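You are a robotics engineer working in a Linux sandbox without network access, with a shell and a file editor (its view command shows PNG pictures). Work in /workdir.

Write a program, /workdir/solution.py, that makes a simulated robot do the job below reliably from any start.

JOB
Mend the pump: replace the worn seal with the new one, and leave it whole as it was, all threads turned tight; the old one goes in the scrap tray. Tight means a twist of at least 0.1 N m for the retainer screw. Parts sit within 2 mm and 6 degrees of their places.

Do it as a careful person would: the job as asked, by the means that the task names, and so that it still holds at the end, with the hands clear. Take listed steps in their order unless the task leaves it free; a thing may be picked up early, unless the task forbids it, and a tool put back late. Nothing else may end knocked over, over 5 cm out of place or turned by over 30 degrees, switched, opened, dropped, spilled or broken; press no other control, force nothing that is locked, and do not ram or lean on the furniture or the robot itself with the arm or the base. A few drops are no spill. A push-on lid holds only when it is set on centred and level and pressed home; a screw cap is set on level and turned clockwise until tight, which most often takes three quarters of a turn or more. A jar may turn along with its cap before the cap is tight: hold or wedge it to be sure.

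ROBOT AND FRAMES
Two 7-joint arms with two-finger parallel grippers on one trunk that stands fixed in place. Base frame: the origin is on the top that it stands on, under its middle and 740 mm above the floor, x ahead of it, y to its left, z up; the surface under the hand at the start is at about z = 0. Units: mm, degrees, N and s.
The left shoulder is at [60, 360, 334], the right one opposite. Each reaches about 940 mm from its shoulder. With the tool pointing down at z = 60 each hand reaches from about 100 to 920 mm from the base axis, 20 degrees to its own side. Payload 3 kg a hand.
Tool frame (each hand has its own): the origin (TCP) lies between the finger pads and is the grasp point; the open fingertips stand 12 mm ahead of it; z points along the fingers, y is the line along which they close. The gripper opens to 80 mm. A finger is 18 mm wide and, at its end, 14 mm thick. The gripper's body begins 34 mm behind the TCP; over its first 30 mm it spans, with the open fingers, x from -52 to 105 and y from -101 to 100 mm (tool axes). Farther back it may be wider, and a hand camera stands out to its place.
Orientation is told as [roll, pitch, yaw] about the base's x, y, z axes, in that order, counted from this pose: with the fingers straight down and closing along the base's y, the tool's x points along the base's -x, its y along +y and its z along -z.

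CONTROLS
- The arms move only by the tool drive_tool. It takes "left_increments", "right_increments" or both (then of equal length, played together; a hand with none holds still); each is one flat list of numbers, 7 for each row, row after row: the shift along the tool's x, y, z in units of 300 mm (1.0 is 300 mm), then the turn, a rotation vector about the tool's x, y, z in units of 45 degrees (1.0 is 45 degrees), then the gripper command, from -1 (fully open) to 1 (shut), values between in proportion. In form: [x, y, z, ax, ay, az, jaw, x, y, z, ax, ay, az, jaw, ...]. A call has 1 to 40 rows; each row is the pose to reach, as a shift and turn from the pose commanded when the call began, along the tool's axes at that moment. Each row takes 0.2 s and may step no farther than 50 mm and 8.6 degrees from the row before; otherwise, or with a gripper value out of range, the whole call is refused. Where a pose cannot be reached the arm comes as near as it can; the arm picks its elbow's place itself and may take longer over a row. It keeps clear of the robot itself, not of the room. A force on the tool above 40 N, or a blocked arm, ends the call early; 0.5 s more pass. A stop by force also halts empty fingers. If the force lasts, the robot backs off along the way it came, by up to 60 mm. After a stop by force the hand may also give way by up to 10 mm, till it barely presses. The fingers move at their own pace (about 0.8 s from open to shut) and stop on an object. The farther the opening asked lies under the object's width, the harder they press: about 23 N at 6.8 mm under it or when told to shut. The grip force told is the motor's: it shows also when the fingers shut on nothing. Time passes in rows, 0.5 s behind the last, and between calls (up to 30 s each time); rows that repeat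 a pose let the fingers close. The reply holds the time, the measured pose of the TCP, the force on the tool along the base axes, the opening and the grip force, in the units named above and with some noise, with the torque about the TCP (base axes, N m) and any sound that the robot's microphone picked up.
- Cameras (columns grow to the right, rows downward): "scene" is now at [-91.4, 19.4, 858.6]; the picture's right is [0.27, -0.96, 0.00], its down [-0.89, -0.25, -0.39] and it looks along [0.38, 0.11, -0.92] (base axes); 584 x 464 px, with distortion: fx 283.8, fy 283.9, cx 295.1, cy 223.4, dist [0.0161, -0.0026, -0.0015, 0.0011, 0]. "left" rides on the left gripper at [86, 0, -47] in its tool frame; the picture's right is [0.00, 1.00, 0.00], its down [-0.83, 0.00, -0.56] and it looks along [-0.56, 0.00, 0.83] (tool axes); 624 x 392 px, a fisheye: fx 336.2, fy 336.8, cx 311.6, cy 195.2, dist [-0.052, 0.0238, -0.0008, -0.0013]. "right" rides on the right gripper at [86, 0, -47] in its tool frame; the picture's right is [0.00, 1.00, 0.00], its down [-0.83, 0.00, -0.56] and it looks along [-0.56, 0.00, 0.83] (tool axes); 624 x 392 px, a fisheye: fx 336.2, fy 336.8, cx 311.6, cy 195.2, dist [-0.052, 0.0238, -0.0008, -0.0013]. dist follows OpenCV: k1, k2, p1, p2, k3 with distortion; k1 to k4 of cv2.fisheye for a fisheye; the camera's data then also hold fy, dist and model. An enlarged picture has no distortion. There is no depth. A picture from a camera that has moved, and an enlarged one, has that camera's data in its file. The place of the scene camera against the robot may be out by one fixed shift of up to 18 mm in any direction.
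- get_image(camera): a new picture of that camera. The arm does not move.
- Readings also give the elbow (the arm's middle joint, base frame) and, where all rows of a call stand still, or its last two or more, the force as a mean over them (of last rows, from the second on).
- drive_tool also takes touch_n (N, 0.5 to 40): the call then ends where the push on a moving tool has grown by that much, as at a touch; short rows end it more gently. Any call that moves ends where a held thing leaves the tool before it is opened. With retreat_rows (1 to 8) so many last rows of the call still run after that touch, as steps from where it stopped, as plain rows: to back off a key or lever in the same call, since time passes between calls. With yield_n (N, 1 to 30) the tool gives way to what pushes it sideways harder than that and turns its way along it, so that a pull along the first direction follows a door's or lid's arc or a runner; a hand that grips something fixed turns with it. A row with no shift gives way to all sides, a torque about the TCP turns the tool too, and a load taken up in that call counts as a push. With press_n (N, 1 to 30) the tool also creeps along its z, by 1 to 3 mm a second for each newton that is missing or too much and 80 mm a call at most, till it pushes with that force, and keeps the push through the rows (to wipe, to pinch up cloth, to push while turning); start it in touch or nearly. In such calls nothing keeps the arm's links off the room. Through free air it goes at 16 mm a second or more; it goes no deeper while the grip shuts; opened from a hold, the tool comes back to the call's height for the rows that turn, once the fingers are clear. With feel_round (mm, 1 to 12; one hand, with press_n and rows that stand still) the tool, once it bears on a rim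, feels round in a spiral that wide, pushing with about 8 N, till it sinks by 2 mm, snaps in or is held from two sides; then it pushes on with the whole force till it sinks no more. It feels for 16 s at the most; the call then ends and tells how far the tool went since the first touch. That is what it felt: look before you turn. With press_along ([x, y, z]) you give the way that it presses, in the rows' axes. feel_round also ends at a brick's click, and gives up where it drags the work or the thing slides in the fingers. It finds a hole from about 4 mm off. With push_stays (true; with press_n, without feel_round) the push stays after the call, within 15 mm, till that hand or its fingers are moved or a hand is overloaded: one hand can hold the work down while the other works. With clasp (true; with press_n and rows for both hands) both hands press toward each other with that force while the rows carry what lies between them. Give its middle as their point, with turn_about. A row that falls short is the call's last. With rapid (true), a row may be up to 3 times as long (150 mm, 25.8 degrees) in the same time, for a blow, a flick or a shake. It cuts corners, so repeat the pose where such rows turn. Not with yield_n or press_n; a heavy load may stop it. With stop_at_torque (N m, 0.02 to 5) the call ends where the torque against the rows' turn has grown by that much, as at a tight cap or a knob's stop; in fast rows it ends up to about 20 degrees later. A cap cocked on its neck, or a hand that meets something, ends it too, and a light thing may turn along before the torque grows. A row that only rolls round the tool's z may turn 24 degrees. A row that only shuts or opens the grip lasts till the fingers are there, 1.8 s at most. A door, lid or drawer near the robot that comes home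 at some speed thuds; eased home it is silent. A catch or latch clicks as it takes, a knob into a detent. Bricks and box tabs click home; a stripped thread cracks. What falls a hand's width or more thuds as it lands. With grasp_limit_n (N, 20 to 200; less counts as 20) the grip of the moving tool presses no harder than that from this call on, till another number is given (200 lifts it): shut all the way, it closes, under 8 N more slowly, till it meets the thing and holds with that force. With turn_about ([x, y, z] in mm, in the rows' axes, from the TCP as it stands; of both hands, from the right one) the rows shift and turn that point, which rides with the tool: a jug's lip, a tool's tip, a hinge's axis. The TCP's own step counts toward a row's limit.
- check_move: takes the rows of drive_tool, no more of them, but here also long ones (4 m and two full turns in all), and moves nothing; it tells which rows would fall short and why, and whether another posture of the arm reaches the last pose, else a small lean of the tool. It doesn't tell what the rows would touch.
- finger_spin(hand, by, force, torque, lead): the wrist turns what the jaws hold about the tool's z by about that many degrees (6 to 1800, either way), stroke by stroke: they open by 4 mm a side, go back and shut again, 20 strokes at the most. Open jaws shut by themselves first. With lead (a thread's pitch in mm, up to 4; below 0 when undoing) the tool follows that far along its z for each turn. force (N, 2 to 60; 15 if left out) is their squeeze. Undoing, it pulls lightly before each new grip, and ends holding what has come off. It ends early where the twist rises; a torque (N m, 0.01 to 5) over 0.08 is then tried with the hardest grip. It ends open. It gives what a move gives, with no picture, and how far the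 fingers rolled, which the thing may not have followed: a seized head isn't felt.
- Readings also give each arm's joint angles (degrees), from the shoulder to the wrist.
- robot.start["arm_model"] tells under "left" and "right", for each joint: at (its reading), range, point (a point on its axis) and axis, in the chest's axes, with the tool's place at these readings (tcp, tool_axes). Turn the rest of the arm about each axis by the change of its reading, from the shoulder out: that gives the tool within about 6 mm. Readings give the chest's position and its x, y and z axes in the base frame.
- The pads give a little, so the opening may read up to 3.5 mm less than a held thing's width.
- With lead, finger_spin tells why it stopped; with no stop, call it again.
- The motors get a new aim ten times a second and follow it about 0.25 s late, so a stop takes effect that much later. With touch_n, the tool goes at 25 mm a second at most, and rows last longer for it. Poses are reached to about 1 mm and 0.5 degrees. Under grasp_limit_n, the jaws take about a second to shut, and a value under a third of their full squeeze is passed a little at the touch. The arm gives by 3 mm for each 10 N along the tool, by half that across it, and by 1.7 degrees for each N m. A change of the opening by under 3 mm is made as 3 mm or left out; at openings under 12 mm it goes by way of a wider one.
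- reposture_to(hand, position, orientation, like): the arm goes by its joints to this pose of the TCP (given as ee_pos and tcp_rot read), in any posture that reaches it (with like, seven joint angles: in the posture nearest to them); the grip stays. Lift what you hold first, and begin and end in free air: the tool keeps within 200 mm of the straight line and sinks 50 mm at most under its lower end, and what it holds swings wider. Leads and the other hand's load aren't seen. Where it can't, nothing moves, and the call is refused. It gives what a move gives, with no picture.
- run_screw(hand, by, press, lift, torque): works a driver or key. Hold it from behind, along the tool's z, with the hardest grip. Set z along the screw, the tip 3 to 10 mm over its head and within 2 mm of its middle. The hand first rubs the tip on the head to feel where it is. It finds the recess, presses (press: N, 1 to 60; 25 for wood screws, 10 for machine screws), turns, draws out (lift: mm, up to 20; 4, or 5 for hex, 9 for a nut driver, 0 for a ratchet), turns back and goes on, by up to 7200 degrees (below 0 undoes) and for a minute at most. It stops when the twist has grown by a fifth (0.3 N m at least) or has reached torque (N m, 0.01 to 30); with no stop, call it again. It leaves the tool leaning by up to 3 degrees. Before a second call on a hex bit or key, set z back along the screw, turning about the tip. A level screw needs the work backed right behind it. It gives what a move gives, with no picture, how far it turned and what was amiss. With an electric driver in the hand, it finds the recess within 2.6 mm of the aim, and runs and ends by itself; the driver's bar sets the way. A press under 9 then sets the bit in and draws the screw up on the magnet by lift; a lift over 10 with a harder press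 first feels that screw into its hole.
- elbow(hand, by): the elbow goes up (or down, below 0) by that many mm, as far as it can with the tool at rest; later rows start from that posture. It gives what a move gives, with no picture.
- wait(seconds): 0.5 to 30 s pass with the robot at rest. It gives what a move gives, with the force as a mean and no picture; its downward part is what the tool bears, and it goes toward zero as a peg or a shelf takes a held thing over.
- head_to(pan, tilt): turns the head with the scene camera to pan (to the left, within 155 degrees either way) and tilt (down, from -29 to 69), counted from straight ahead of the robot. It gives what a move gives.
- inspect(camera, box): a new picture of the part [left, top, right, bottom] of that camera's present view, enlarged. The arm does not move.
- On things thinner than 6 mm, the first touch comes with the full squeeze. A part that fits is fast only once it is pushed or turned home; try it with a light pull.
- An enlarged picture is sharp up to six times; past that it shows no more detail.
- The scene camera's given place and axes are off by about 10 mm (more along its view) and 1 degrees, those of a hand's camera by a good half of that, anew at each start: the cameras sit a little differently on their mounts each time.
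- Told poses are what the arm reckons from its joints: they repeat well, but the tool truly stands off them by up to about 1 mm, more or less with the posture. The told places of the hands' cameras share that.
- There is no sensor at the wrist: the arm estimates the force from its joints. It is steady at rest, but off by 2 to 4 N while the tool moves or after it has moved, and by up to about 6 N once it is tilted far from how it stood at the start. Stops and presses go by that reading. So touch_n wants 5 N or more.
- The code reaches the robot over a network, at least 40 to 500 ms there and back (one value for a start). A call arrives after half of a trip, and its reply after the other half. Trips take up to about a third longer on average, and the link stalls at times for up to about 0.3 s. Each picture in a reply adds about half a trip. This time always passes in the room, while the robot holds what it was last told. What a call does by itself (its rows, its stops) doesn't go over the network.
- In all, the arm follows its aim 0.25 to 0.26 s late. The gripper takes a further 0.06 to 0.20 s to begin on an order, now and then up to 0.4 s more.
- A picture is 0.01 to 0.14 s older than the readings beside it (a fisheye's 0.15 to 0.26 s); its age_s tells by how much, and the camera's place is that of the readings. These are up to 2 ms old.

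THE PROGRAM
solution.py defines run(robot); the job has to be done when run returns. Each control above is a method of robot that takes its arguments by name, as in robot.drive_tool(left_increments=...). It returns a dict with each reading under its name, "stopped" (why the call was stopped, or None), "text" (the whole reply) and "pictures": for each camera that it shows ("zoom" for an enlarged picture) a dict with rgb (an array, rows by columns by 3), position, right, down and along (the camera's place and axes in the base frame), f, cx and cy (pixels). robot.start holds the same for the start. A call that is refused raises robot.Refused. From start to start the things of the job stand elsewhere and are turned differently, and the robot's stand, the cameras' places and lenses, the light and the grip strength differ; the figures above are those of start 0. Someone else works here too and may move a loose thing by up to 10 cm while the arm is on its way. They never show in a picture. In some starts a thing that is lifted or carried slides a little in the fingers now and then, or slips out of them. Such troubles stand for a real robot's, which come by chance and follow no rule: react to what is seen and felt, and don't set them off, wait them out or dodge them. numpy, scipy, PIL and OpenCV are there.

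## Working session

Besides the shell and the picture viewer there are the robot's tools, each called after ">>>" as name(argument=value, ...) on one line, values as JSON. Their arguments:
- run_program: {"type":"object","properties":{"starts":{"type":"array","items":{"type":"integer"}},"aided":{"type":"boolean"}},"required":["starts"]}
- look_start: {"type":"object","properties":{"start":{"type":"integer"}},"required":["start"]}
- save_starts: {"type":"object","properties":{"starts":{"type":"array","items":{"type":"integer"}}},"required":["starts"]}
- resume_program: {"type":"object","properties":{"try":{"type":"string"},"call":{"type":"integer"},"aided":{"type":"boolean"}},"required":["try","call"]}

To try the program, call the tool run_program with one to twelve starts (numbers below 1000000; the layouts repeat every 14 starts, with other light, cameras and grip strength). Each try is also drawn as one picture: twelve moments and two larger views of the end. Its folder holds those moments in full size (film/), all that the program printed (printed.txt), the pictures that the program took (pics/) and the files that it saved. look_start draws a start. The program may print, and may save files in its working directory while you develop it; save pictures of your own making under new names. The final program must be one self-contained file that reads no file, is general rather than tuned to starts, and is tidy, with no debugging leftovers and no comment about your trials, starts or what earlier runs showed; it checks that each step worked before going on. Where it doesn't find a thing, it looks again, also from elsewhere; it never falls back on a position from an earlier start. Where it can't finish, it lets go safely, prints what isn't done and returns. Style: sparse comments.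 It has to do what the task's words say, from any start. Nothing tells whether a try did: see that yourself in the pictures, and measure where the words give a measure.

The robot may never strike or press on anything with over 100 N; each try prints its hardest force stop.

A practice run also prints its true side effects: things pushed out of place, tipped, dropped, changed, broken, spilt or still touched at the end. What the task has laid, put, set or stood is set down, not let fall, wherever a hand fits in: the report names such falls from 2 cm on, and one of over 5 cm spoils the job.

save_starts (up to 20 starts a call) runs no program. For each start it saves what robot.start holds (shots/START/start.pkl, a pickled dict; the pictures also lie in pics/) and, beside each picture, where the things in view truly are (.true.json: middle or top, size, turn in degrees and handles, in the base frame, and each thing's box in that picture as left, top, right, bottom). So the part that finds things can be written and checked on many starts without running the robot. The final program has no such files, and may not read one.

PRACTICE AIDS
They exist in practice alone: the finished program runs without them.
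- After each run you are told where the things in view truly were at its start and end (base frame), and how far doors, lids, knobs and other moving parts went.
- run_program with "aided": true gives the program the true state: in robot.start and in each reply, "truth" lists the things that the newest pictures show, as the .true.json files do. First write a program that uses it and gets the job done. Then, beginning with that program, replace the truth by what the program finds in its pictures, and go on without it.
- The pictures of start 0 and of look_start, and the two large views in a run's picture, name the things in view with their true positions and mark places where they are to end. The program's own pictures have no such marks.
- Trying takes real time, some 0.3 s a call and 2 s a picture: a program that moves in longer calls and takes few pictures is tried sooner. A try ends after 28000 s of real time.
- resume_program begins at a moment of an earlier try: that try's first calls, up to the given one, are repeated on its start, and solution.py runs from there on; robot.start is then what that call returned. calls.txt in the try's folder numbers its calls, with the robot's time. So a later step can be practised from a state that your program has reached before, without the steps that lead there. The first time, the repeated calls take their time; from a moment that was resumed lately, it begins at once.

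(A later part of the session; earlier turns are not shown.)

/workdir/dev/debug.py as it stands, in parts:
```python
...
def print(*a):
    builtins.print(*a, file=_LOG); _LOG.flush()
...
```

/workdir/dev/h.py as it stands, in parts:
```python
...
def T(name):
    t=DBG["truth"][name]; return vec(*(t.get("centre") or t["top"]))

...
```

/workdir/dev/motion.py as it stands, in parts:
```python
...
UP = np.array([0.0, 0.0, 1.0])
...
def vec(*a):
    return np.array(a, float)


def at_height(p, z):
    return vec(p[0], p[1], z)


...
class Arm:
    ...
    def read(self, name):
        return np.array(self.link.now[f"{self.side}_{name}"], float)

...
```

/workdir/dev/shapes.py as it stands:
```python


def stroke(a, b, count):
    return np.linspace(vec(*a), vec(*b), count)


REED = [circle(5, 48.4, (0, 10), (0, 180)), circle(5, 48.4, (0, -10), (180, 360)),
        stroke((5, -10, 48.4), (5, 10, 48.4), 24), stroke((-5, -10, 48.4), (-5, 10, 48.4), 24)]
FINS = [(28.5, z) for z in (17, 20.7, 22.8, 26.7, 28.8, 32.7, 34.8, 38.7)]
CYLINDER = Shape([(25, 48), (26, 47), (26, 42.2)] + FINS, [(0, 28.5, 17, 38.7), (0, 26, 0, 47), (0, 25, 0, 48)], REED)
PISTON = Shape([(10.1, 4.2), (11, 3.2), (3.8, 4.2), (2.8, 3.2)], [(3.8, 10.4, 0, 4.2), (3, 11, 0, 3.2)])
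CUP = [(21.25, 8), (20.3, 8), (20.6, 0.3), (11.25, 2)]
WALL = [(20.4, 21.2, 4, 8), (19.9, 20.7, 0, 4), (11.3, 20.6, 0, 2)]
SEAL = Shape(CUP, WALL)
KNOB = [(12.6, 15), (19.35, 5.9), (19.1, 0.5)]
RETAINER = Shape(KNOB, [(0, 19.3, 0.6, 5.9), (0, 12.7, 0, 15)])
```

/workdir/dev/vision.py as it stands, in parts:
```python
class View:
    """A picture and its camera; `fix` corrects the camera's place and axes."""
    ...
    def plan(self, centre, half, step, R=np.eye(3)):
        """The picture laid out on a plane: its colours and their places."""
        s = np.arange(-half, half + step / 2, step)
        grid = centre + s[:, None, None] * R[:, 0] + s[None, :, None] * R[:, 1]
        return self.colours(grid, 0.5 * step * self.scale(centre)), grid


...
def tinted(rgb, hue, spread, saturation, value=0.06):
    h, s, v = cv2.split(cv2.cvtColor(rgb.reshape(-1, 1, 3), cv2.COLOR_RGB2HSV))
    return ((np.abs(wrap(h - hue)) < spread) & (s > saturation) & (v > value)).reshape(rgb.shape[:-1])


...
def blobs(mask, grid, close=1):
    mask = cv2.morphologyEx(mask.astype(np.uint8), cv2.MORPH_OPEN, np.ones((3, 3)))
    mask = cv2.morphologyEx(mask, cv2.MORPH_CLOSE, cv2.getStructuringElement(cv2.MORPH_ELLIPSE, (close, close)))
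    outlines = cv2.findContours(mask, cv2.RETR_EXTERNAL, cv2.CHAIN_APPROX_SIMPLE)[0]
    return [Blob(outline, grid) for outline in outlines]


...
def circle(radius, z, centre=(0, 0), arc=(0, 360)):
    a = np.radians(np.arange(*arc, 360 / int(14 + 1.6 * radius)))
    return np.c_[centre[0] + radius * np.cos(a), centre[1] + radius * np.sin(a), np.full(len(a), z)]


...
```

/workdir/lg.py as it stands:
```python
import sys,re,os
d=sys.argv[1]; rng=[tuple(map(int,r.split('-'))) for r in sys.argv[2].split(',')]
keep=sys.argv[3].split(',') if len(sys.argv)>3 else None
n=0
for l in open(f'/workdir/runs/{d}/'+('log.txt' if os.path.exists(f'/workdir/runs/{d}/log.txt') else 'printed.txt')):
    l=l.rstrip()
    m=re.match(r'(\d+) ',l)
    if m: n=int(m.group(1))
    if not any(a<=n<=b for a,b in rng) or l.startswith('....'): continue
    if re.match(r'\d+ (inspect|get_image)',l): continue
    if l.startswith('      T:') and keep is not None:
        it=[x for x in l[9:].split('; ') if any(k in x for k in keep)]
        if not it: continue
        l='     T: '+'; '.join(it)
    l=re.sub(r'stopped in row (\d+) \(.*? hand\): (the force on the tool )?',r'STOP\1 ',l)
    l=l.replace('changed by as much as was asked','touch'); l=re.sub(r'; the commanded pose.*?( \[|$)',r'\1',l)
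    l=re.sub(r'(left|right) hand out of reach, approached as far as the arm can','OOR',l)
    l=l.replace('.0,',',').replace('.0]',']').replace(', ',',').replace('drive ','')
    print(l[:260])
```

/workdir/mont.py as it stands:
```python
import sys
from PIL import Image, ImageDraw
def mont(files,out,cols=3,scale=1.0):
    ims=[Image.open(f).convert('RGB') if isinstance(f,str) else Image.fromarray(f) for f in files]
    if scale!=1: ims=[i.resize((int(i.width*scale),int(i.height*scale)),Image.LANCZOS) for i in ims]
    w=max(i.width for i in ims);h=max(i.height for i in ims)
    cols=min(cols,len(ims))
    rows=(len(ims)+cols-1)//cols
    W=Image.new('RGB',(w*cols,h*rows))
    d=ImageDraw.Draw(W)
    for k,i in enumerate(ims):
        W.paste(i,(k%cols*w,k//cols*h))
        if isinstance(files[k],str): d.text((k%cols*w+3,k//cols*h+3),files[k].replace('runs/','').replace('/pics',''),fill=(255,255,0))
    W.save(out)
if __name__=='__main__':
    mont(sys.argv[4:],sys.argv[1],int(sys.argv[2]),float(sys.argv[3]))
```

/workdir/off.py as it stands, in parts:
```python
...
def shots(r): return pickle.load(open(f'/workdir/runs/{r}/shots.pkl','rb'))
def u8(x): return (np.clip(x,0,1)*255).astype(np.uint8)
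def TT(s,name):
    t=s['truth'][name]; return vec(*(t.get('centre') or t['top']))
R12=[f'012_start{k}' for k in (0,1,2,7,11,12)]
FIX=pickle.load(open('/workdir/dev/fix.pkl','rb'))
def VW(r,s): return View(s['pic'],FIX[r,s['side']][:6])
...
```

```bash
cd /workdir && sed -i 's/^CUP = .*/CUP = [(20.75, 8.5), (19.7, 8.2), (21.35, 1.2), (11.25, 2)]/; s/^WALL = .*/WALL = [(19.8, 21.4, 0, 7.5), (19.8, 20.8, 0, 8.4), (11.3, 21.4, 0, 2)]/' dev/shapes.py && python3 - <<'E'
exec(open('off.py').read())
import glob,json,time
ims=[]
for d in sorted(glob.glob('shots/*'),key=lambda s:int(s[6:])):
    s=pickle.load(open(d+'/start.pkl','rb')); v=View(s['pictures']['scene'])
    tr={t['name']:t for t in (lambda j:j if isinstance(j,list) else j['things'])(json.load(open(glob.glob(d+'/pics/*scene*.true.json')[0])))}
    C=vec(*tr['finned cylinder']['centre'])+UP*24.4
    rgb,g=v.plan(vec(330,0,158.4),400,1.5)
    blue=(rgb[...,2]-rgb[...,1])/(rgb[...,2]+rgb[...,1]+.02)
    ring=np.zeros((29,29),np.uint8); cv2.circle(ring,(14,14),13,1,1)
    b=cv2.GaussianBlur(blue,(0,0),1.5)
    sat=cv2.GaussianBlur(np.ptp(rgb,axis=-1)/(rgb.sum(-1)+.03),(0,0),1.5)
    sc=b-cv2.dilate(b,ring)-0.3*cv2.dilate(sat,ring)
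    pk=np.argwhere(sc==cv2.dilate(sc,np.ones((25,25)))); pk=sorted(pk,key=lambda p:-sc[tuple(p)])[:3]
    print(d,[(round(float(sc[tuple(p)]),3),(g[tuple(p)]-C)[:2].round().tolist()) for p in pk])
    ims.append(u8(v.plan(C,60,.6)[0]))
mont(ims,'pics/m.png',9,0.8)
E
```

```text
shots/0 [(0.033, [-0.0, -15.0]), (0.029, [168.0, 243.0]), (0.01, [-194.0, -360.0])]
shots/1 [(0.046, [4.0, 9.0]), (0.02, [208.0, 286.0]), (0.004, [-168.0, 296.0])]
shots/2 [(0.055, [13.0, -4.0]), (0.034, [180.0, 306.0]), (0.003, [208.0, 407.0])]
shots/3 [(0.046, [154.0, 285.0]), (0.045, [-6.0, -4.0]), (0.006, [372.0, 440.0])]
shots/4 [(0.097, [1.0, 432.0]), (0.043, [-0.0, 22.0]), (0.003, [174.0, 261.0])]
shots/5 [(0.04, [-4.0, 2.0]), (0.029, [244.0, 240.0]), (0.012, [528.0, 320.0])]
shots/6 [(0.032, [20.0, -9.0]), (0.019, [154.0, 220.0]), (0.003, [388.0, 350.0])]
shots/7 [(0.052, [-28.0, 9.0]), (0.008, [150.0, 192.0]), (0.001, [-212.0, -246.0])]
shots/8 [(0.121, [-28.0, 430.0]), (0.053, [-29.0, 21.0]), (0.003, [91.0, 332.0])]
shots/9 [(0.045, [-5.0, 4.0]), (0.036, [205.0, 210.0]), (0.013, [536.0, 436.0])]
shots/10 [(0.165, [13.0, 436.0]), (0.058, [12.0, 12.0]), (0.023, [235.0, 204.0])]
shots/11 [(0.05, [-2.0, 24.0]), (0.028, [230.0, 149.0]), (0.004, [217.0, 425.0])]
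shots/12 [(0.055, [18.0, -6.0]), (0.027, [140.0, 246.0]), (0.006, [33.0, -176.0])]
shots/13 [(0.083, [-6.0, 436.0]), (0.058, [-6.0, 20.0]), (0.004, [112.0, 314.0])]
shots/14 [(0.044, [-4.0, 4.0]), (0.002, [-260.0, -352.0]), (0.001, [156.0, 261.0])]
shots/16 [(0.046, [-8.0, 11.0]), (0.015, [368.0, 360.0]), (0.006, [-22.0, 77.0])]
shots/17 [(0.058, [18.0, 6.0]), (0.017, [193.0, 291.0]), (0.002, [412.0, 428.0])]
shots/18 [(0.062, [-0.0, -4.0]), (0.015, [175.0, 240.0]), (0.001, [-214.0, -360.0])]
shots/20 [(0.039, [1.0, -8.0]), (0.009, [139.0, 230.0]), (-0.0, [-172.0, 286.0])]
shots/23 [(0.046, [20.0, 9.0]), (0.037, [228.0, 218.0]), (0.0, [460.0, 368.0])]
shots/25 [(0.047, [-0.0, -1.0]), (0.027, [246.0, 119.0]), (-0.003, [532.0, 395.0])]
shots/26 [(0.058, [16.0, 6.0]), (0.026, [136.0, 257.0]), (0.0, [-110.0, -146.0])]
shots/30 [(0.061, [-5.0, -7.0]), (0.026, [166.0, 306.0]), (-0.001, [-180.0, -166.0])]
shots/39 [(0.052, [-0.0, 5.0]), (0.009, [246.0, 414.0]), (0.006, [247.0, 128.0])]
shots/40 [(0.047, [3.0, -4.0]), (0.038, [124.0, 245.0]), (0.003, [348.0, 360.0])]
shots/44 [(0.035, [20.0, 11.0]), (0.002, [-164.0, 108.0]), (0.001, [462.0, -230.0])]
shots/54 [(0.052, [0.0, 12.0]), (0.003, [114.0, 251.0]), (-0.004, [418.0, 419.0])]
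shots/68 [(0.062, [2.0, -7.0]), (0.025, [124.0, 240.0]), (-0.001, [354.0, 358.0])]
shots/77 [(0.043, [2.0, -6.0]), (0.004, [394.0, -360.0]), (0.003, [390.0, 219.0])]
shots/101 [(0.051, [16.0, 2.0]), (0.008, [176.0, 284.0]), (0.007, [-0.0, 38.0])]
shots/505 [(0.031, [18.0, -8.0]), (0.022, [234.0, 282.0]), (0.006, [2.0, 36.0])]
shots/1002 [(0.049, [8.0, 3.0]), (0.031, [121.0, 318.0]), (0.0, [331.0, 370.0])]
shots/20003 [(0.069, [16.0, -12.0]), (0.026, [260.0, 118.0]), (0.001, [504.0, 143.0])]
shots/300004 [(0.056, [-4.0, -13.0]), (0.009, [116.0, 238.0]), (-0.0, [-28.0, 482.0])]
```

```bash
cd /workdir && python3 - <<'E'
import pickle
from mont import mont
S=pickle.load(open('runs/017_start101/shots.pkl','rb'))
pick=[]
for t in ('bar_far','bar_in','tray_wide','tray_near','tray_done','drv_back','new_wide','ret2_wide','cyl2_wide'):
    pick.append([s for s in S if s['tag']==t][0]['pic']['rgb'])
mont(pick,'pics/m.png',3,0.85)
pick=[s['pic']['rgb'] for s in S if s['tag'] in ('bar_zoom','bar_done')][:2]+[s['pic']['rgb'] for s in S if s['tag'] in ('block','block2','ret_grip','ret_free','cyl_over','cyl_set')]
mont(pick,'pics/m2.png',4,0.6)
E
```

```text
(no output)
```

View /workdir/pics/m.png

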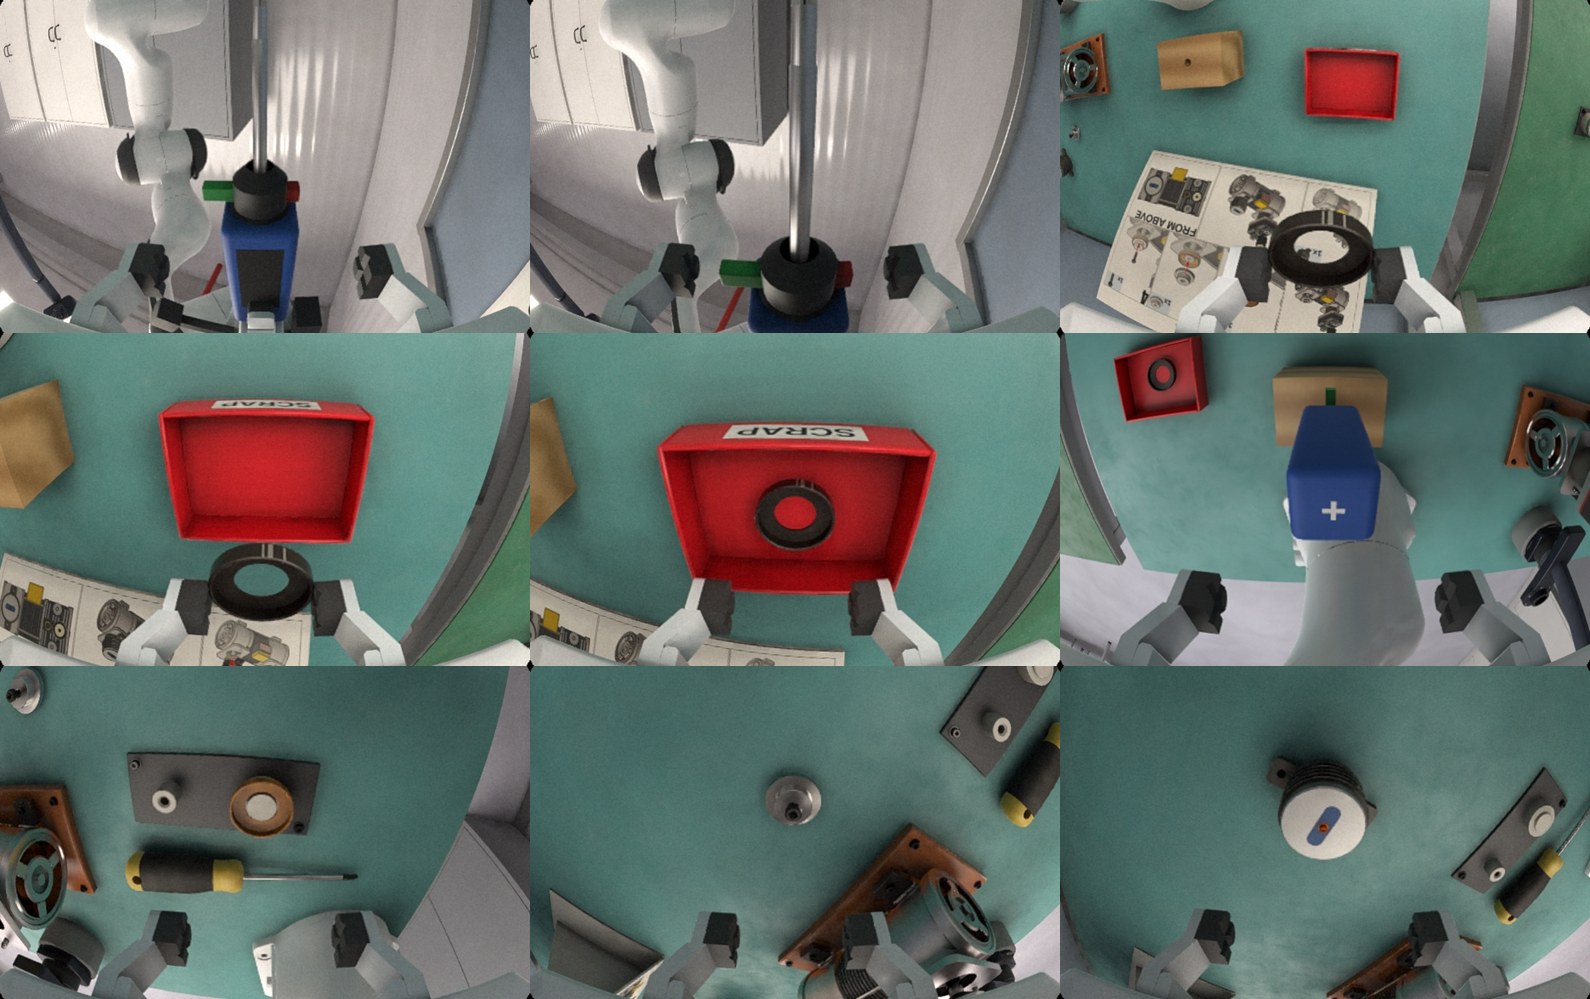

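View /workdir/pics/m2.png

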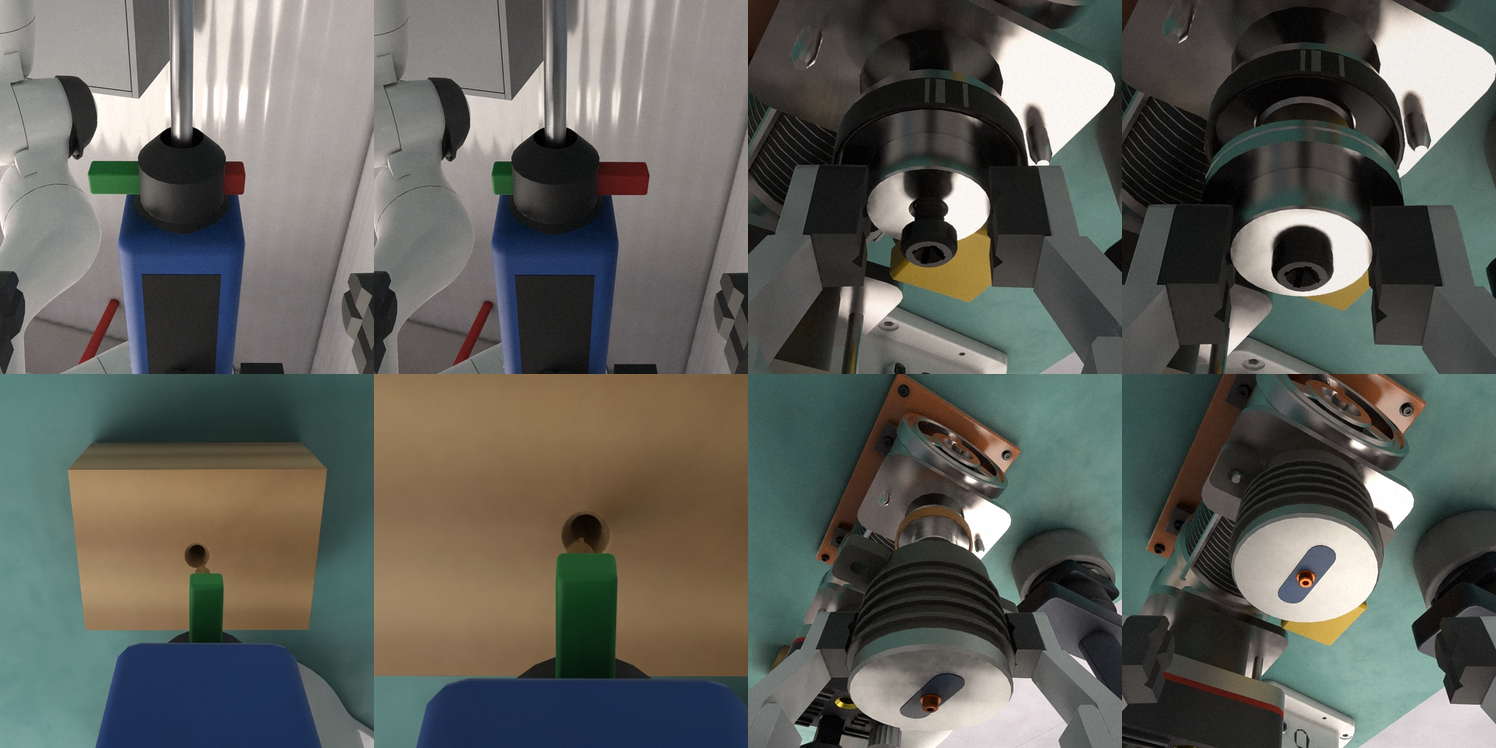

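```bash
cd /workdir && python3 - <<'E'
exec(open('off.py').read())
import glob
ims=[]
for d in sorted(glob.glob('runs/01[267]*/shots.pkl')):
    S=pickle.load(open(d,'rb'))
    for s in S:
        if s['tag']=='tip':
            t=s['truth']; sh=t['electric cross screwdriver shaft']; B=[v for k,v in t.items() if k.startswith('way')][0]
            print(d[5:17],s['n'],s['R'].T@(vec(*sh['pivot'])-s['p']),s['R'].T@(vec(*B['centre'])-s['p']),B['now'],np.degrees(s['R'].T@sh['axis'])[:2],s['gap'])
            ims.append(u8(np.sqrt(s['pic']['rgb'][150:550,120:520]/255)))
mont(ims,'pics/m.png',8,0.5)
E
```

```text
012_start0/s 62 [ -1.1   0.2 191.5] [ 4.8  0.5 88.5] -5.0 [ 0.5 -0.4] 41.9
012_start1/s 62 [ -0.4  -0.8 192.3] [ 4.6 -0.7 89.3] -5.0 [0.6 0.1] 41.8
012_start11/ 60 [ -0.3   0.4 192.6] [ 4.7 -0.5 89.6] -5.0 [0.  0.1] 42.0
012_start12/ 61 [  2.6   1.8 191.2] [ 5.5  0.4 89.2] -5.0 [-1.2 -0.2] 42.0
012_start2/s 61 [ -1.2  -0.8 191.8] [ 3.9 -0.8 89.8] -5.0 [0.7 0. ] 42.1
012_start7/s 60 [ -1.4  -0.3 192.5] [ 3.7 -0.1 89.5] -5.0 [0.7 0.1] 42.0
016_start14/ 39 [ -1.3   0.8 191.5] [ 4.2  0.8 89.5] -5.0 [ 0.3 -0. ] 41.9
016_start14/ 207 [  1.6  -0.4 191.2] [ 5.5 -0.4 89.2] -5.0 [-0.1  0. ] 41.9
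016_start16/ 37 [ -1.5   0.4 191.1] [ 4.1 -0.1 89.1] -5.0 [ 0.4 -0.3] 41.8
016_start16/ 206 [ -1.8  -0.2 191.8] [ 4.2  0.2 88.8] -5.0 [0.6 0.2] 41.8
016_start17/ 41 [ -0.8   1.2 191.4] [ 4.7  0.2 89.4] -5.0 [0.3 0. ] 41.8
016_start17/ 205 [ -0.2   0.3 192.3] [ 5.8  0.3 89.3] -5.0 [0. 0.] 41.8
016_start18/ 41 [ -0.7  -0.9 191.8] [ 4.9  0.1 89.8] -5.0 [ 0.4 -0. ] 41.8
016_start20/ 39 [ -1.9   0.2 192.3] [ 4.   0.2 89.3] -5.0 [0.5 0. ] 41.8
016_start23/ 40 [  0.1  -0.3 192.3] [ 5.1 -0.4 90.3] -5.0 [ 0.  -0.1] 41.9
016_start23/ 196 [ -0.6  -0.2 192.3] [ 5.  -0.1 90.3] -5.0 [0.4 0.1] 41.9
016_start25/ 39 [ -0.7  -0.1 191.8] [ 5.2 -0.2 89.8] -5.0 [-0.1 -0.1] 42.1
016_start26/ 39 [  3.8   0.2 191. ] [ 6.7  0.2 89. ] -5.0 [-1.2  0. ] 42.0
017_start101 39 [ -0.2   0.6 193. ] [ 4.7  0.4 90. ] -5.0 [-0.1 -0.1] 41.9
017_start101 169 [ -0.9   0.7 192.3] [-4.9  0.7 90.3] 5.0 [ 0.6 -0. ] 41.9
017_start39/ 38 [ -1.6   0.7 191.6] [ 4.8  0.1 89.6] -5.0 [ 0.2 -0.4] 41.7
017_start39/ 182 [ -5.1  -0.1 192.1] [-7.   0.3 89.1] 5.0 [1.2 0.2] 41.7
017_start40/ 37 [  4.6   1.4 192.5] [ 7.   1.  89.5] -5.0 [-1.5 -0.3] 42.0
017_start77/ 40 [ -0.5  -0.5 191.9] [ 4.4 -0.1 89.9] -5.0 [0.5 0.2] 41.8
017_start77/ 196 [ -2.7   0.  192. ] [-6.2 -0.1 90. ] 5.0 [ 0.9 -0.1] 41.8
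```

View /workdir/pics/m.png

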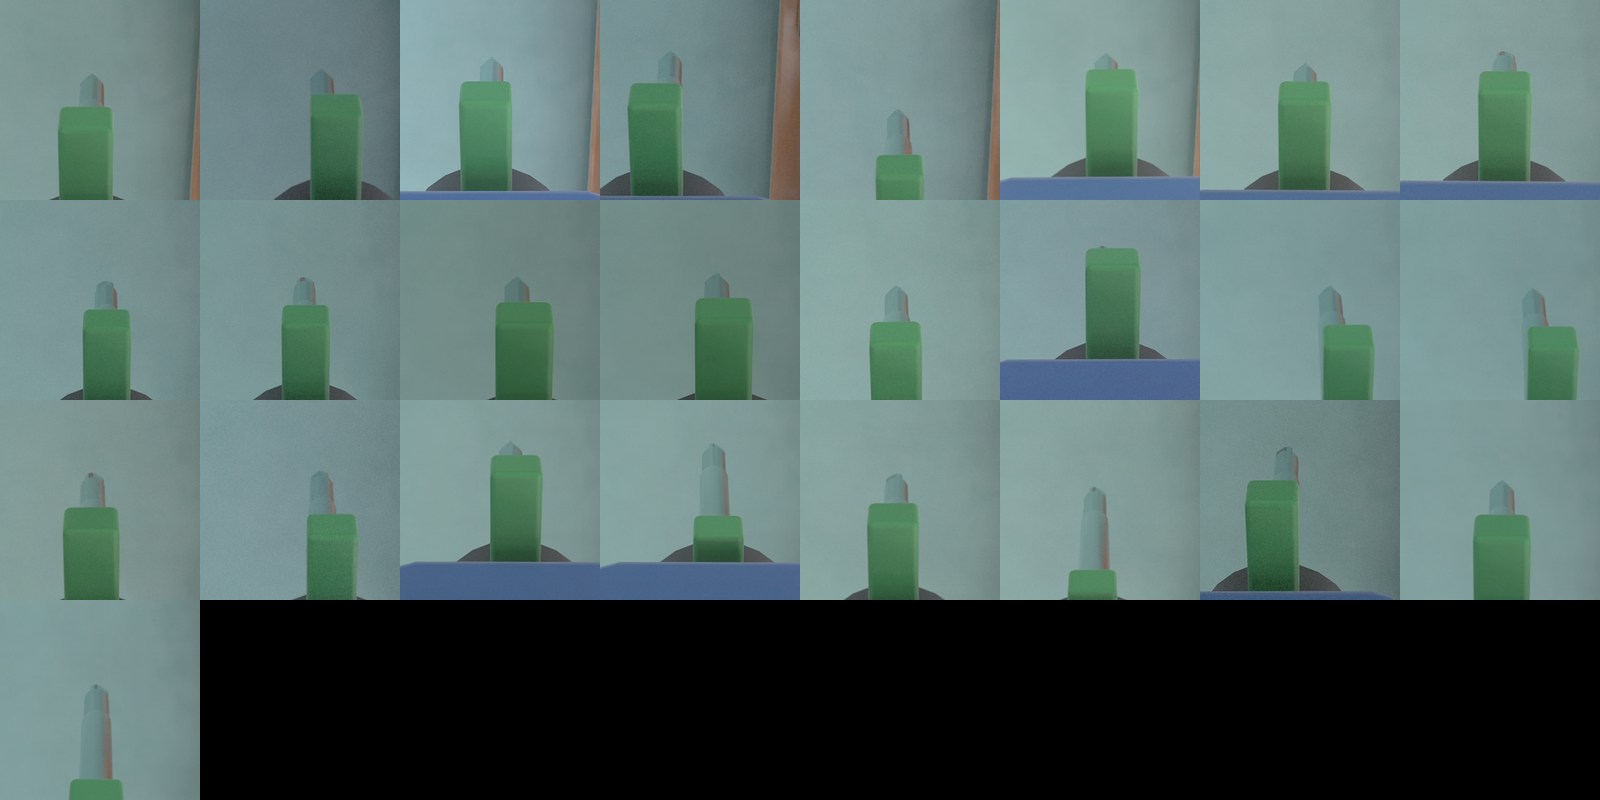

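```bash
cd /workdir && ls runs/012_start0; python3 lg.py 012_start12 1-32 zzz | cut -c1-170; python3 - <<'E'
exec(open('off.py').read())
for r in R12:
    S=shots(r); dz=FIX[r,'right'][8]-158.4
    for s in S:
        t=s['truth']
        if s['tag']=='drv_near':
            v=VW(r,s); D=TT(s,'electric cross screwdriver'); rgb,g=v.plan(at_height(D,226+dz),35,.2)
            blue=tinted(rgb,225,22,.45); big=max(blobs(blue,g),key=lambda b:len(b.points))
            b=[b for b in blobs(~blue&(np.linalg.norm(g-at_height(D,226),axis=-1)<15),g)]
            print(r,'cross',[(x.centre-D,round(x.width,1),round(x.length,1),round(x.turn,1)) for x in b],t['electric cross screwdriver']['yaw'], 'hsv',cv2.cvtColor(np.median(rgb[blue],0)[None,None],cv2.COLOR_RGB2HSV).ravel()*[1,100,100])
        if s['tag']=='tip':
            v=VW(r,s); R=s['R']; sh=t['electric cross screwdriver shaft']; tip=R.T@(vec(*sh['pivot'])+UP*dz-s['p'])
            o=[]
            for z,hue in ((94,125),(77,225)):
                rgb,g=v.plan(s['p']+R@[25,0,z],30,.1,R); m=tinted(rgb,hue,22,.45); b=max(blobs(m,g),key=lambda b:len(b.points)); P=(b.points-s['p'])@R
                far=P[P[:,0]>P[:,0].max()-4]; o.append((vec(P[:,0].max(),far[:,1].mean(),np.ptp(far[:,1])),cv2.cvtColor(np.median(rgb[m],0)[None,None],cv2.COLOR_RGB2HSV).ravel()*[1,100,100]))
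            print('   tip',tip,*o[0],*o[1],'table',cv2.cvtColor(np.median(v.rgb[:100].reshape(-1,3),0)[None,None],cv2.COLOR_RGB2HSV).ravel()*[1,100,100])
E
```

```text
calls.txt
film
film.png
pics
printed.txt
shots.pkl
solution.py
2 r 3.0 [289.7,-190.4,350.3] [0.1,-0.2,29.9] F [-0.6,1.3,0.7] Tz 0.09 g 80.0 0.0 q [22,-52,12,159,10,73,-3]
3 r 5.2 [139.9,-90,303.7] [0,0.3,30.3] F [-1.4,-0.3,-0.4] Tz -0.1 g 80.0 0.1 q [39,-58,32,164,28,72,18]
5 r 8.3 [190.3,-90,224.4] [-0.1,0.2,89.8] F [0.1,0.2,0.1] Tz -0.12 g 80.0 0.0 q [46,-38,21,170,17,48,-38]
7 r 10.7 [129.4,-72.8,210.4] [-0.1,19.6,119.9] F [-1.1,2.2,-1.5] Tz 0.02 g 80.0 0.1 q [50,-30,35,162,4,58,-43]
9 r 14.0 [140.1,-89.2,223.9] [0.2,0.3,-179.9] F [-0.2,1.5,0.4] Tz -0.1 g 80.0 0.1 q [68,-41,7,173,6,48,-110]
11 r 16.0 [176.7,-130.5,289.5] [0,-15.3,-179.8] F [0.4,0.3,0.4] Tz -0.09 g 80.0 0.1 q [64,-48,-9,166,6,71,-125]
13 r 20.7 [448.8,-451.2,380.4] [0.1,-0.1,59.6] F [-2.2,0.2,1] Tz -0.02 g 80.0 0.0 q [9,-30,-20,139,-10,69,-64]
14 l 25.3 [449.3,134.9,466.7] [0,0.2,-129.9] F [1.6,-0.2,-0.5] Tz -0.23 g 80.0 0.1 q [31,-20,-1,120,0,80,-100]
15 l 28.8 [139.4,-89.7,305.1] [0,-0.1,-90] F [2.1,-2.2,-1.1] Tz 0.03 g 80.0 0.0 q [40,-18,38,138,13,57,-20]
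17 l 32.8 [176.4,-130.2,288.7] [0.1,-14.9,180] F [-0.3,-0.4,-2.7] Tz 0.07 g 80.0 0.0 q [47,-2,25,127,18,61,-118]
19 l 34.9 [139.7,-89.7,224.5] [0,-0.3,179.8] F [1.2,-2.1,-0.3] Tz 0.01 g 80.0 0.1 q [49,-7,31,143,6,43,-105]
21 l 38.1 [130,-72.3,210.4] [-0.2,20,120] F [-0.3,-1.4,-1.4] Tz 0.04 g 80.0 0.1 q [56,-13,27,160,-8,14,-150]
23 l 40.3 [189.5,-80.9,224.6] [0.1,0.2,100] F [0.8,-0.3,-2.8] Tz -0.08 g 80.0 0.0 q [62,-6,12,143,2,43,-188]
25 l 42.2 [139.4,-90.3,240.1] [-0.1,-0.2,119.9] F [0.5,-0.9,-0.5] Tz -0.06 g 80.0 0.1 q [63,-8,17,142,3,46,-162]
27 l 43.8 [140.3,-90.6,186.1] [-0.1,-0.2,119.9] F [1.6,0.7,-0.8] Tz 0.07 g 80.0 0.1 q [62,-2,18,145,1,37,-161]
29 l 45.6 [139.5,-89.9,145] [0,0.3,120.4] F [0.8,1.3,-1.1] Tz 0.13 g 80.0 0.1 q [62,4,18,146,-3,30,-158]
30 l 46.7 [140.5,-89.7,140.9] [-0.1,-0.2,119.8] F [1.9,0.4,0.3] Tz 0.11 g 80.0 0.0 q [62,5,18,146,-3,30,-158]
31 l 48.4 [140.3,-90,141] [-0.2,-0.1,119.9] F [2.3,-0.5,0] Tz 0.05 g 56.7 29.0 q [62,5,18,146,-3,30,-158] {'grasp_limit_n': 200}
012_start0 cross [(array([ 1.4,  0.7, 67.2]), np.float64(9.3), np.float64(9.4), 43.6)] -90.0 hsv [221.8  61.8  38.3]
   tip [ -1.1   0.2 191.3] [29.1 -0.5  8.4] [132.7  64.3  20.9] [18.6 -0.8 38.5] [219.5  70.   28.6] table [172.5  28.2  33.3]
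012_start1 cross [(array([ 0.3,  1.5, 67.4]), np.float64(9.3), np.float64(9.3), -45.0)] -90.0 hsv [223.7  67.6  34.6]
   tip [ -0.4  -0.8 191.9] [29.2  0.1  8.4] [137.5  65.3  17.3] [19.  -0.9 38. ] [221.3  74.7  26. ] table [189.6  35.2  27.8]
012_start2 cross [(array([-0.4,  0.4, 67.1]), np.float64(9.3), np.float64(9.3), -45.0)] -90.0 hsv [223.7  59.1  48.5]Traceback (most recent call last):
  File "<stdin>", line 15, in <module>
ValueError: max() iterable argument is empty
```

```bash
cd /workdir && python3 - <<'E'
exec(open('off.py').read())
import glob
ims=[];fr=[]
for d in sorted(glob.glob('runs/01[67]*/shots.pkl')):
    S=pickle.load(open(d,'rb')); n=0
    for s in S:
        if s['tag']=='ret_stuck' and n<3:
            n+=1; t=s['truth']['worn seal']; print(d[5:17],s['n'],t['centre'],t['tilt'],s['p']); ims.append(u8(np.sqrt(s['pic']['rgb']/255))[:450])
        if s['tag']=='ret_free': fr.append(u8(np.sqrt(s['pic']['rgb']/255))[:450])
mont(ims[:10]+fr[:5],'pics/m.png',5,0.5)
E
grep -h "click" runs/017_start101/log.txt | cut -c1-60; grep -hE "^(new|ret|cyl) \[" runs/01[67]*/log.txt; grep -hE " g 4[0-3]\.[0-9] " runs/01[67]*/log.txt | grep " l " | sed -E 's/.* g (4[0-9.]+) ([0-9.]+) .*/\1 \2/' | sort -k2 -n | awk 'NR%25==1' | tr '\n' ';'
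```

```text
017_start39/ 64 [190.0, -90.0, 151.0] 1 [189.8 -90.3 169.8]
017_start77/ 66 [190.0, -40.0, 151.0] 1 [189.5 -39.8 169.3]
017_start77/ 75 [190.0, -41.0, 151.0] 0 [189.9 -40.5 170.1]
017_start77/ 84 [190.0, -40.0, 151.0] 0 [189.8 -40.2 169.6]
160 drive l 266.9 [412.6, -12.5, 439.0] [-3.7, -88.0, -101.5
179 drive r 298.9 [190.6, -39.6, 339.5] [0.0, 0.2, 90.3] F [
198 drive l 332.3 [368.1, -0.3, 439.1] [-1.5, -88.1, -103.2]
new [ 0.4 -0.6 -9.3] 0 -1.6 [  0.   0. 134.] 0
ret [ -0.1  -0.2 -13.7] 0 6.4 0.7 [  0.   0. 139.] 0
cyl [ 0.3 -0.5 -6.9] 0 4.0 4.0 3.9 [  1.   1. 138.] 0
new [  0.1   1.4 -10.7] 0 -0.8 [  0.   0. 134.] 0
ret [  0.5   0.4 -14.7] 1 5.9 -0.1 [  1.   0. 139.] 0
cyl [ 0.3  0.6 -7.6] 0 3.9 3.8 3.9 [  0.  -2. 138.] 1
new [-0.1 -0.5 -9. ] 0 -0.3 [  0.   0. 134.] 0
ret [ -0.3  -0.3 -13.2] 1 0.6 [  0.   0. 139.] 0
cyl [-0.4  0.2 -6.2] 0 4.2 4.2 4.0 [  1.   1. 138.] 1
new [-0.2 -0.4 -7.5] 0 0.2 [  0.   0. 134.] 0
ret [  0.1  -0.1 -12.8] 0 0.6 [  0.   0. 139.] 0
new [-0.1 -0.3 -8.3] 1 -0.3 [  0.   0. 134.] 0
ret [ -0.3  -0.1 -13.7] 0 5.8 -0.1 [  0.  -1. 139.] 0
new [ 0.2 -0.3 -9.1] 0 -0.7 [  0.   0. 134.] 0
ret [ -0.1   0.8 -14.1] 0 0.1 [  0.   0. 139.] 0
cyl [-0.8  0.7 -7.4] 0 4.0 4.0 3.7 [  0.   0. 138.] 0
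new [-0.6  0.3 -8.8] 1 -2.0 [  0.   0. 134.] 0
ret [  0.4   0.  -13.2] 0 0.0 [  0.   0. 139.] 0
new [ 0.2  0.9 -9.4] 0 -0.8 [  0.   1. 134.] 0
ret [  0.6  -0.2 -13.3] 1 0.6 [  0.   0. 139.] 0
cyl [ 0.2 -0.4 -7.7] 0 0.2 [  0.   0. 134.] 0
new [ 0.2 -0.9 -8.4] 1 1.4 [ -1.   0. 134.] 0
ret [ -0.3  -0.3 -13.3] 0 5.6 -0.6 [  0.  -1. 139.] 0
new [-0.5  0.5 -9.2] 0 -1.0 [  0.   0. 134.] 0
ret [  0.4  -0.5 -13. ] 0 0.8 [  0.   0. 139.] 0
cyl [ 0.  -0.2 -7.2] 1 1.8 1.4 [  0.   0. 135.] 0
43.1 0.0;43.8 0.0;43.7 0.1;42.1 4.2;42.1 4.8;42.3 5.2;42.7 5.7;42.2 6.7;42.5 7.1;42.5 7.6;42.3 8.4;42.2 12.0;
```

View /workdir/pics/m.png

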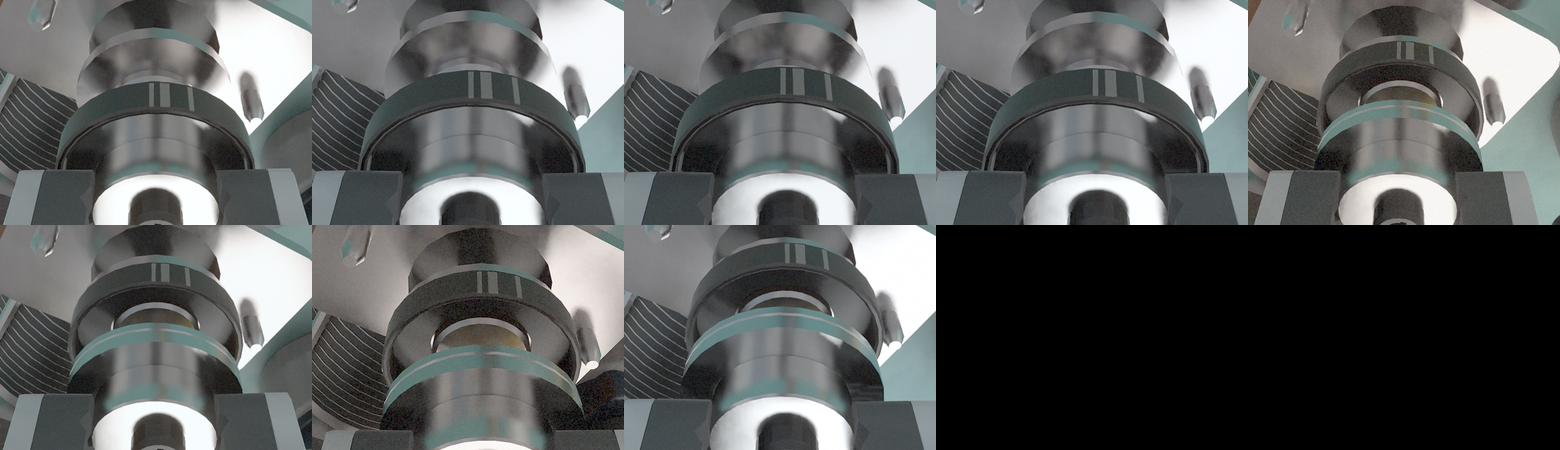

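```bash
cd /workdir && grep -hE "^(screw|switch|driver down)" runs/017*/log.txt | cut -c1-200; grep -hE "^screw" runs/016*/log.txt | head -6 | cut -c1-200; python3 lg.py 017_start101 24-52,205-222 zzz | cut -c1-150
```

```text
screw [339.6, (343.9, 0.16, 0), (345.5, 0.11, 0), (345.7, 0.15, 0)] [130.0, 156.0]
switch 22.8 1 5.0 [-6.4  3.7  0.3]
screw [346.1, (343.6, 0.04, 0), (340.0, 0.0, 0), (339.5, 0.47, 1), (339.5, 0.39, 0)] [124.0, 150.0]
switch 23.0 1 -5.0 [ 5.6 -0.2 -1.4]
driver down 0 [  0.   -0.4 -63.6]
screw [339.5, (343.0, -0.06, 0), (344.8, -0.19, 0), (344.8, -0.19, 0)] [130.0, 156.0]
switch 23.6 1 5.0 [-5.1 -2.  -0.3]
screw [345.0, (341.9, -0.16, 0), (338.8, 0.45, 1), (338.8, 0.1, 0)] [124.0, 150.0]
switch 23.5 1 -5.0 [ 4.4 -4.4 -1.5]
driver down 0 [ -0.2   0.8 -63.9]
screw [339.8, (343.4, -0.29, 0), (345.5, -0.13, 0), (345.5, -0.01, 0)] [130.0, 156.0]
screw [340.3, (342.6, -0.04, 0), (345.3, -0.07, 0), (345.3, 0.03, 0)] [130.0, 156.0]
switch 22.6 1 5.0 [-5.2 -0.4 -1. ]
screw [348.7, (344.5, 0.09, 0), (341.4, 0.17, 0), (339.3, 0.73, 1), (339.2, 0.4, 0)] [125.0, 151.0]
switch 23.9 1 -5.0 [ 5.6 -3.6 -1.6]
driver down 2 [ -0.1  -1.3 -63.6]
screw [np.float64(339.5), (342.2, -0.02, 0), (344.7, -0.07, 0), (344.7, -0.08, 0)] [130.0, 156.0]
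screw [np.float64(345.6), (344.5, -1.0, 0), (344.5, -1.06, 1), (344.5, -1.03, 0)] [130.0, 156.0]
screw [np.float64(339.6), (341.0, -0.07, 0), (344.5, -0.02, 0), (344.5, -0.02, 0)] [130.0, 156.0]
screw [np.float64(345.5), (344.5, -1.08, 1), (344.5, -1.0, 0), (344.5, -0.99, 0)] [130.0, 156.0]
screw [np.float64(339.4), (342.2, -0.33, 0), (345.2, -0.3, 0), (345.2, -0.25, 0)] [130.0, 156.0]
screw [np.float64(345.5), (345.4, -1.33, 1), (345.4, -1.27, 0), (345.4, -1.18, 0)] [130.0, 156.0]
24 repos l 46.6 [98.4,349.8,629] [-35.1,29.9,-69.8] F [-0.8,-0.1,1.9] Tz 0.09 g 79.7 0.0 q [15,-50,0,115,0,160,-46]
25 r 52.6 [249.6,260.1,330.3] [-0.1,-0.2,179.8] F [-0.2,0.4,1] Tz 0.09 g 80.0 0.2 q [50,19,26,95,-9,68,-101]
27 r 54.6 [211.4,389.1,275] [0.2,0,-179.8] F [-1.4,-0.6,-0.5] Tz 0.19 g 80.0 0.1 q [65,48,24,58,-18,78,-94]
29 r 55.8 [210.7,390.3,239.9] [-0.2,0.2,179.7] F [-1.4,-1,0.5] Tz 0.0 g 80.0 0.0 q [65,49,24,62,-18,73,-93]
30 r 58.6 [211.1,390.4,198] [-0.2,0.2,-179.8] F [-1.2,-1.3,1.1] Tz 0.11 g 80.0 0.0 q [46,66,62,62,-55,79,-81]
31 r 60.4 [211,390.4,198.3] [0,-0.2,-179.8] F [-1,-1.1,0.1] Tz 0.08 g 41.9 33.0 q [47,66,62,61,-55,80,-82] {'grasp_limit_n': 200}
32 r 63.3 [211,390.4,277.8] [0,-0.3,-179.8] F [-0.9,-0.7,-2.1] Tz -0.05 g 41.9 32.7 q [49,62,63,54,-52,87,-84]
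34 reposture_to REFUSED it found no way there; nothing moved
35 r 65.2 [225.9,310.5,300.8] [0.1,0.3,179.9] F [-0.6,-0.3,-2.3] Tz 0.16 g 41.9 32.9 q [28,52,74,82,-50,82,-78]
36 repos r 68.1 [225.5,310.6,300.7] [0.1,0.2,-179.9] F [-1,-0.2,-2] Tz 0.02 g 41.9 33.2 q [75,27,1,86,-1,68,-104]
37 r 72.5 [318.6,-80.6,450.3] [0,-0.1,89.8] F [-1.4,0.5,-2.9] Tz 0.18 g 41.9 32.9 q [53,-33,-5,133,-2,80,-40]
38 r 74.0 [320.3,-80.5,400] [-0.1,-0.1,89.8] F [-0.3,-0.6,-2.1] Tz -0.01 g 41.9 33.7 q [53,-32,-5,140,-3,72,-40]
41 r 76.2 [189.8,-40.1,374.6] [0.1,0.2,90.1] F [-0.3,-2.7,-2.3] Tz 0.05 g 41.9 32.5 q [59,-39,8,148,5,71,-27]
tip offset [  -0.8    0.1 -192.6]
43 r 78.0 [191.1,-39.7,352.2] [0.1,0.2,90.1] F [-1.8,-0.8,-1.9] Tz 0.04 g 41.9 33.2 q [59,-38,8,150,5,67,-27]
44 r 79.0 [190.6,-40.5,347.1] [-0.4,-0.1,90.1] F [-1.4,-1.2,-2.5] Tz 0.11 g 41.9 33.1 q [59,-38,8,152,5,66,-27]
46 r 82.2 [190.6,-40.1,339.6] [0,0,90] F [-1.6,-0.4,-3.1] Tz 0.2 g 41.9 33.5 q [60,-38,7,152,5,65,-26] {'touch_n': 6} STOP12 touch
47 r 84.9 [191,-39.5,343.9] [0.2,0.2,90.1] F [-1.2,-2.6,14.1] Tz 0.16 g 41.9 32.8 q [60,-37,7,152,5,66,-26] {'press_n': 14}
48 r 87.5 [191.2,-39.3,345.5] [0.2,0,90.1] F [-0.7,-0.8,8.9] Tz 0.11 g 41.9 33.1 q [60,-38,7,152,5,66,-27] {'press_n': 14}
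49 r 90.1 [190.7,-39.6,345.7] [0,0,90.1] F [-0.7,-1.3,11.5] Tz 0.15 g 41.9 33.1 q [60,-38,7,152,5,66,-26] {'press_n': 14}
51 r 92.1 [190.2,-40.1,350.6] [0,-0.1,90.1] F [-0.2,-0.1,-4.2] Tz 0.06 g 41.9 33.1 q [60,-38,7,151,5,67,-26]
52 r 94.1 [190.6,-40,386.2] [0,-0.1,90.1] F [-0.3,-0.7,-4.6] Tz -0.02 g 41.9 32.4 q [60,-39,7,147,5,72,-27]
205 repos l 345.0 [442.3,181.3,463.4] [0,-0.1,-25.1] F [1.1,-1.1,-0.9] Tz 0.06 g 80.0 0.0 q [25,-25,0,125,0,80,0]
206 l 348.2 [98.4,350.2,628.9] [-35.3,30,-69.8] F [-0.2,0.2,1.1] Tz 0.07 g 80.0 0.1 q [29,-51,-7,115,8,159,-27]
207 repos l 349.5 [98.6,350.1,628.8] [-35.4,30,-69.9] F [-1,0,1.5] Tz -0.09 g 80.0 0.0 q [15,-50,0,115,0,160,-46]
208 r 355.1 [269.7,60,449.8] [0.2,-0.2,150.1] F [0.3,-0.7,-2.5] Tz 0.12 g 41.9 33.0 q [66,-16,-3,119,-1,78,-86]
209 r 358.4 [211.1,389.8,283.8] [0.4,0.3,180] F [-0.3,-2.2,-1.8] Tz 0.13 g 41.9 33.1 q [77,46,4,56,-3,78,-100]
211 r 359.8 [209.4,391.5,272.4] [-0.1,0.1,180] F [0,-1.6,-1.4] Tz 0.07 g 41.9 33.0 q [76,46,4,58,-3,76,-100]
212 r 360.8 [209.5,391.6,265.6] [-0.1,0,180] F [0,-1.4,-2.1] Tz 0.03 g 41.9 32.7 q [76,46,4,59,-3,75,-100]
214 r 368.7 [209.1,391.4,198.2] [0,-0.2,179.9] F [0,-2.2,-1.1] Tz 0.02 g 41.9 32.9 q [44,74,76,60,-69,86,-79] {'touch_n': 10} STOP25 touch
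driver down 0 [  0.   -0.4 -63.6]
215 r 369.9 [209.1,391.4,198.2] [-0.1,-0.2,179.9] F [-0.8,-1.5,1] Tz 0.03 g 80.0 0.0 q [44,74,76,60,-69,86,-79]
216 r 372.1 [209.2,392.3,278.2] [0,-0.2,179.9] F [-0.2,0.2,-0.5] Tz 0.06 g 80.0 0.0 q [48,69,77,53,-65,93,-82]
218 r 373.9 [225.7,309.7,320] [-0.1,-0.2,179.9] F [0.1,0.3,-0.2] Tz 0.0 g 80.0 0.0 q [26,62,86,80,-62,91,-75]
219 repos r 377.2 [225.9,310.2,319.8] [-0.1,-0.2,179.8] F [-1.5,-1.1,-0.7] Tz 0.08 g 80.0 0.0 q [75,26,2,84,-1,70,-103]
220 r 382.8 [481,-420.3,400.2] [-0.2,-0.1,35.3] F [0,-0.5,1.5] Tz 0.02 g 80.0 0.0 q [24,-27,-27,133,-13,72,-32]
221 repos r 384.6 [481.3,-420.3,399.8] [-0.1,-0.3,35.4] F [-1.8,-0.5,0.8] Tz 0.01 g 80.0 0.0 q [-7,-24,-1,133,0,70,-43]
222 l 388.0 [449.7,135,467.6] [-0.1,0,-130.1] F [0.9,-0.9,0.1] Tz 0.03 g 80.0 0.1 q [40,-20,-8,120,-3,80,-98]
```

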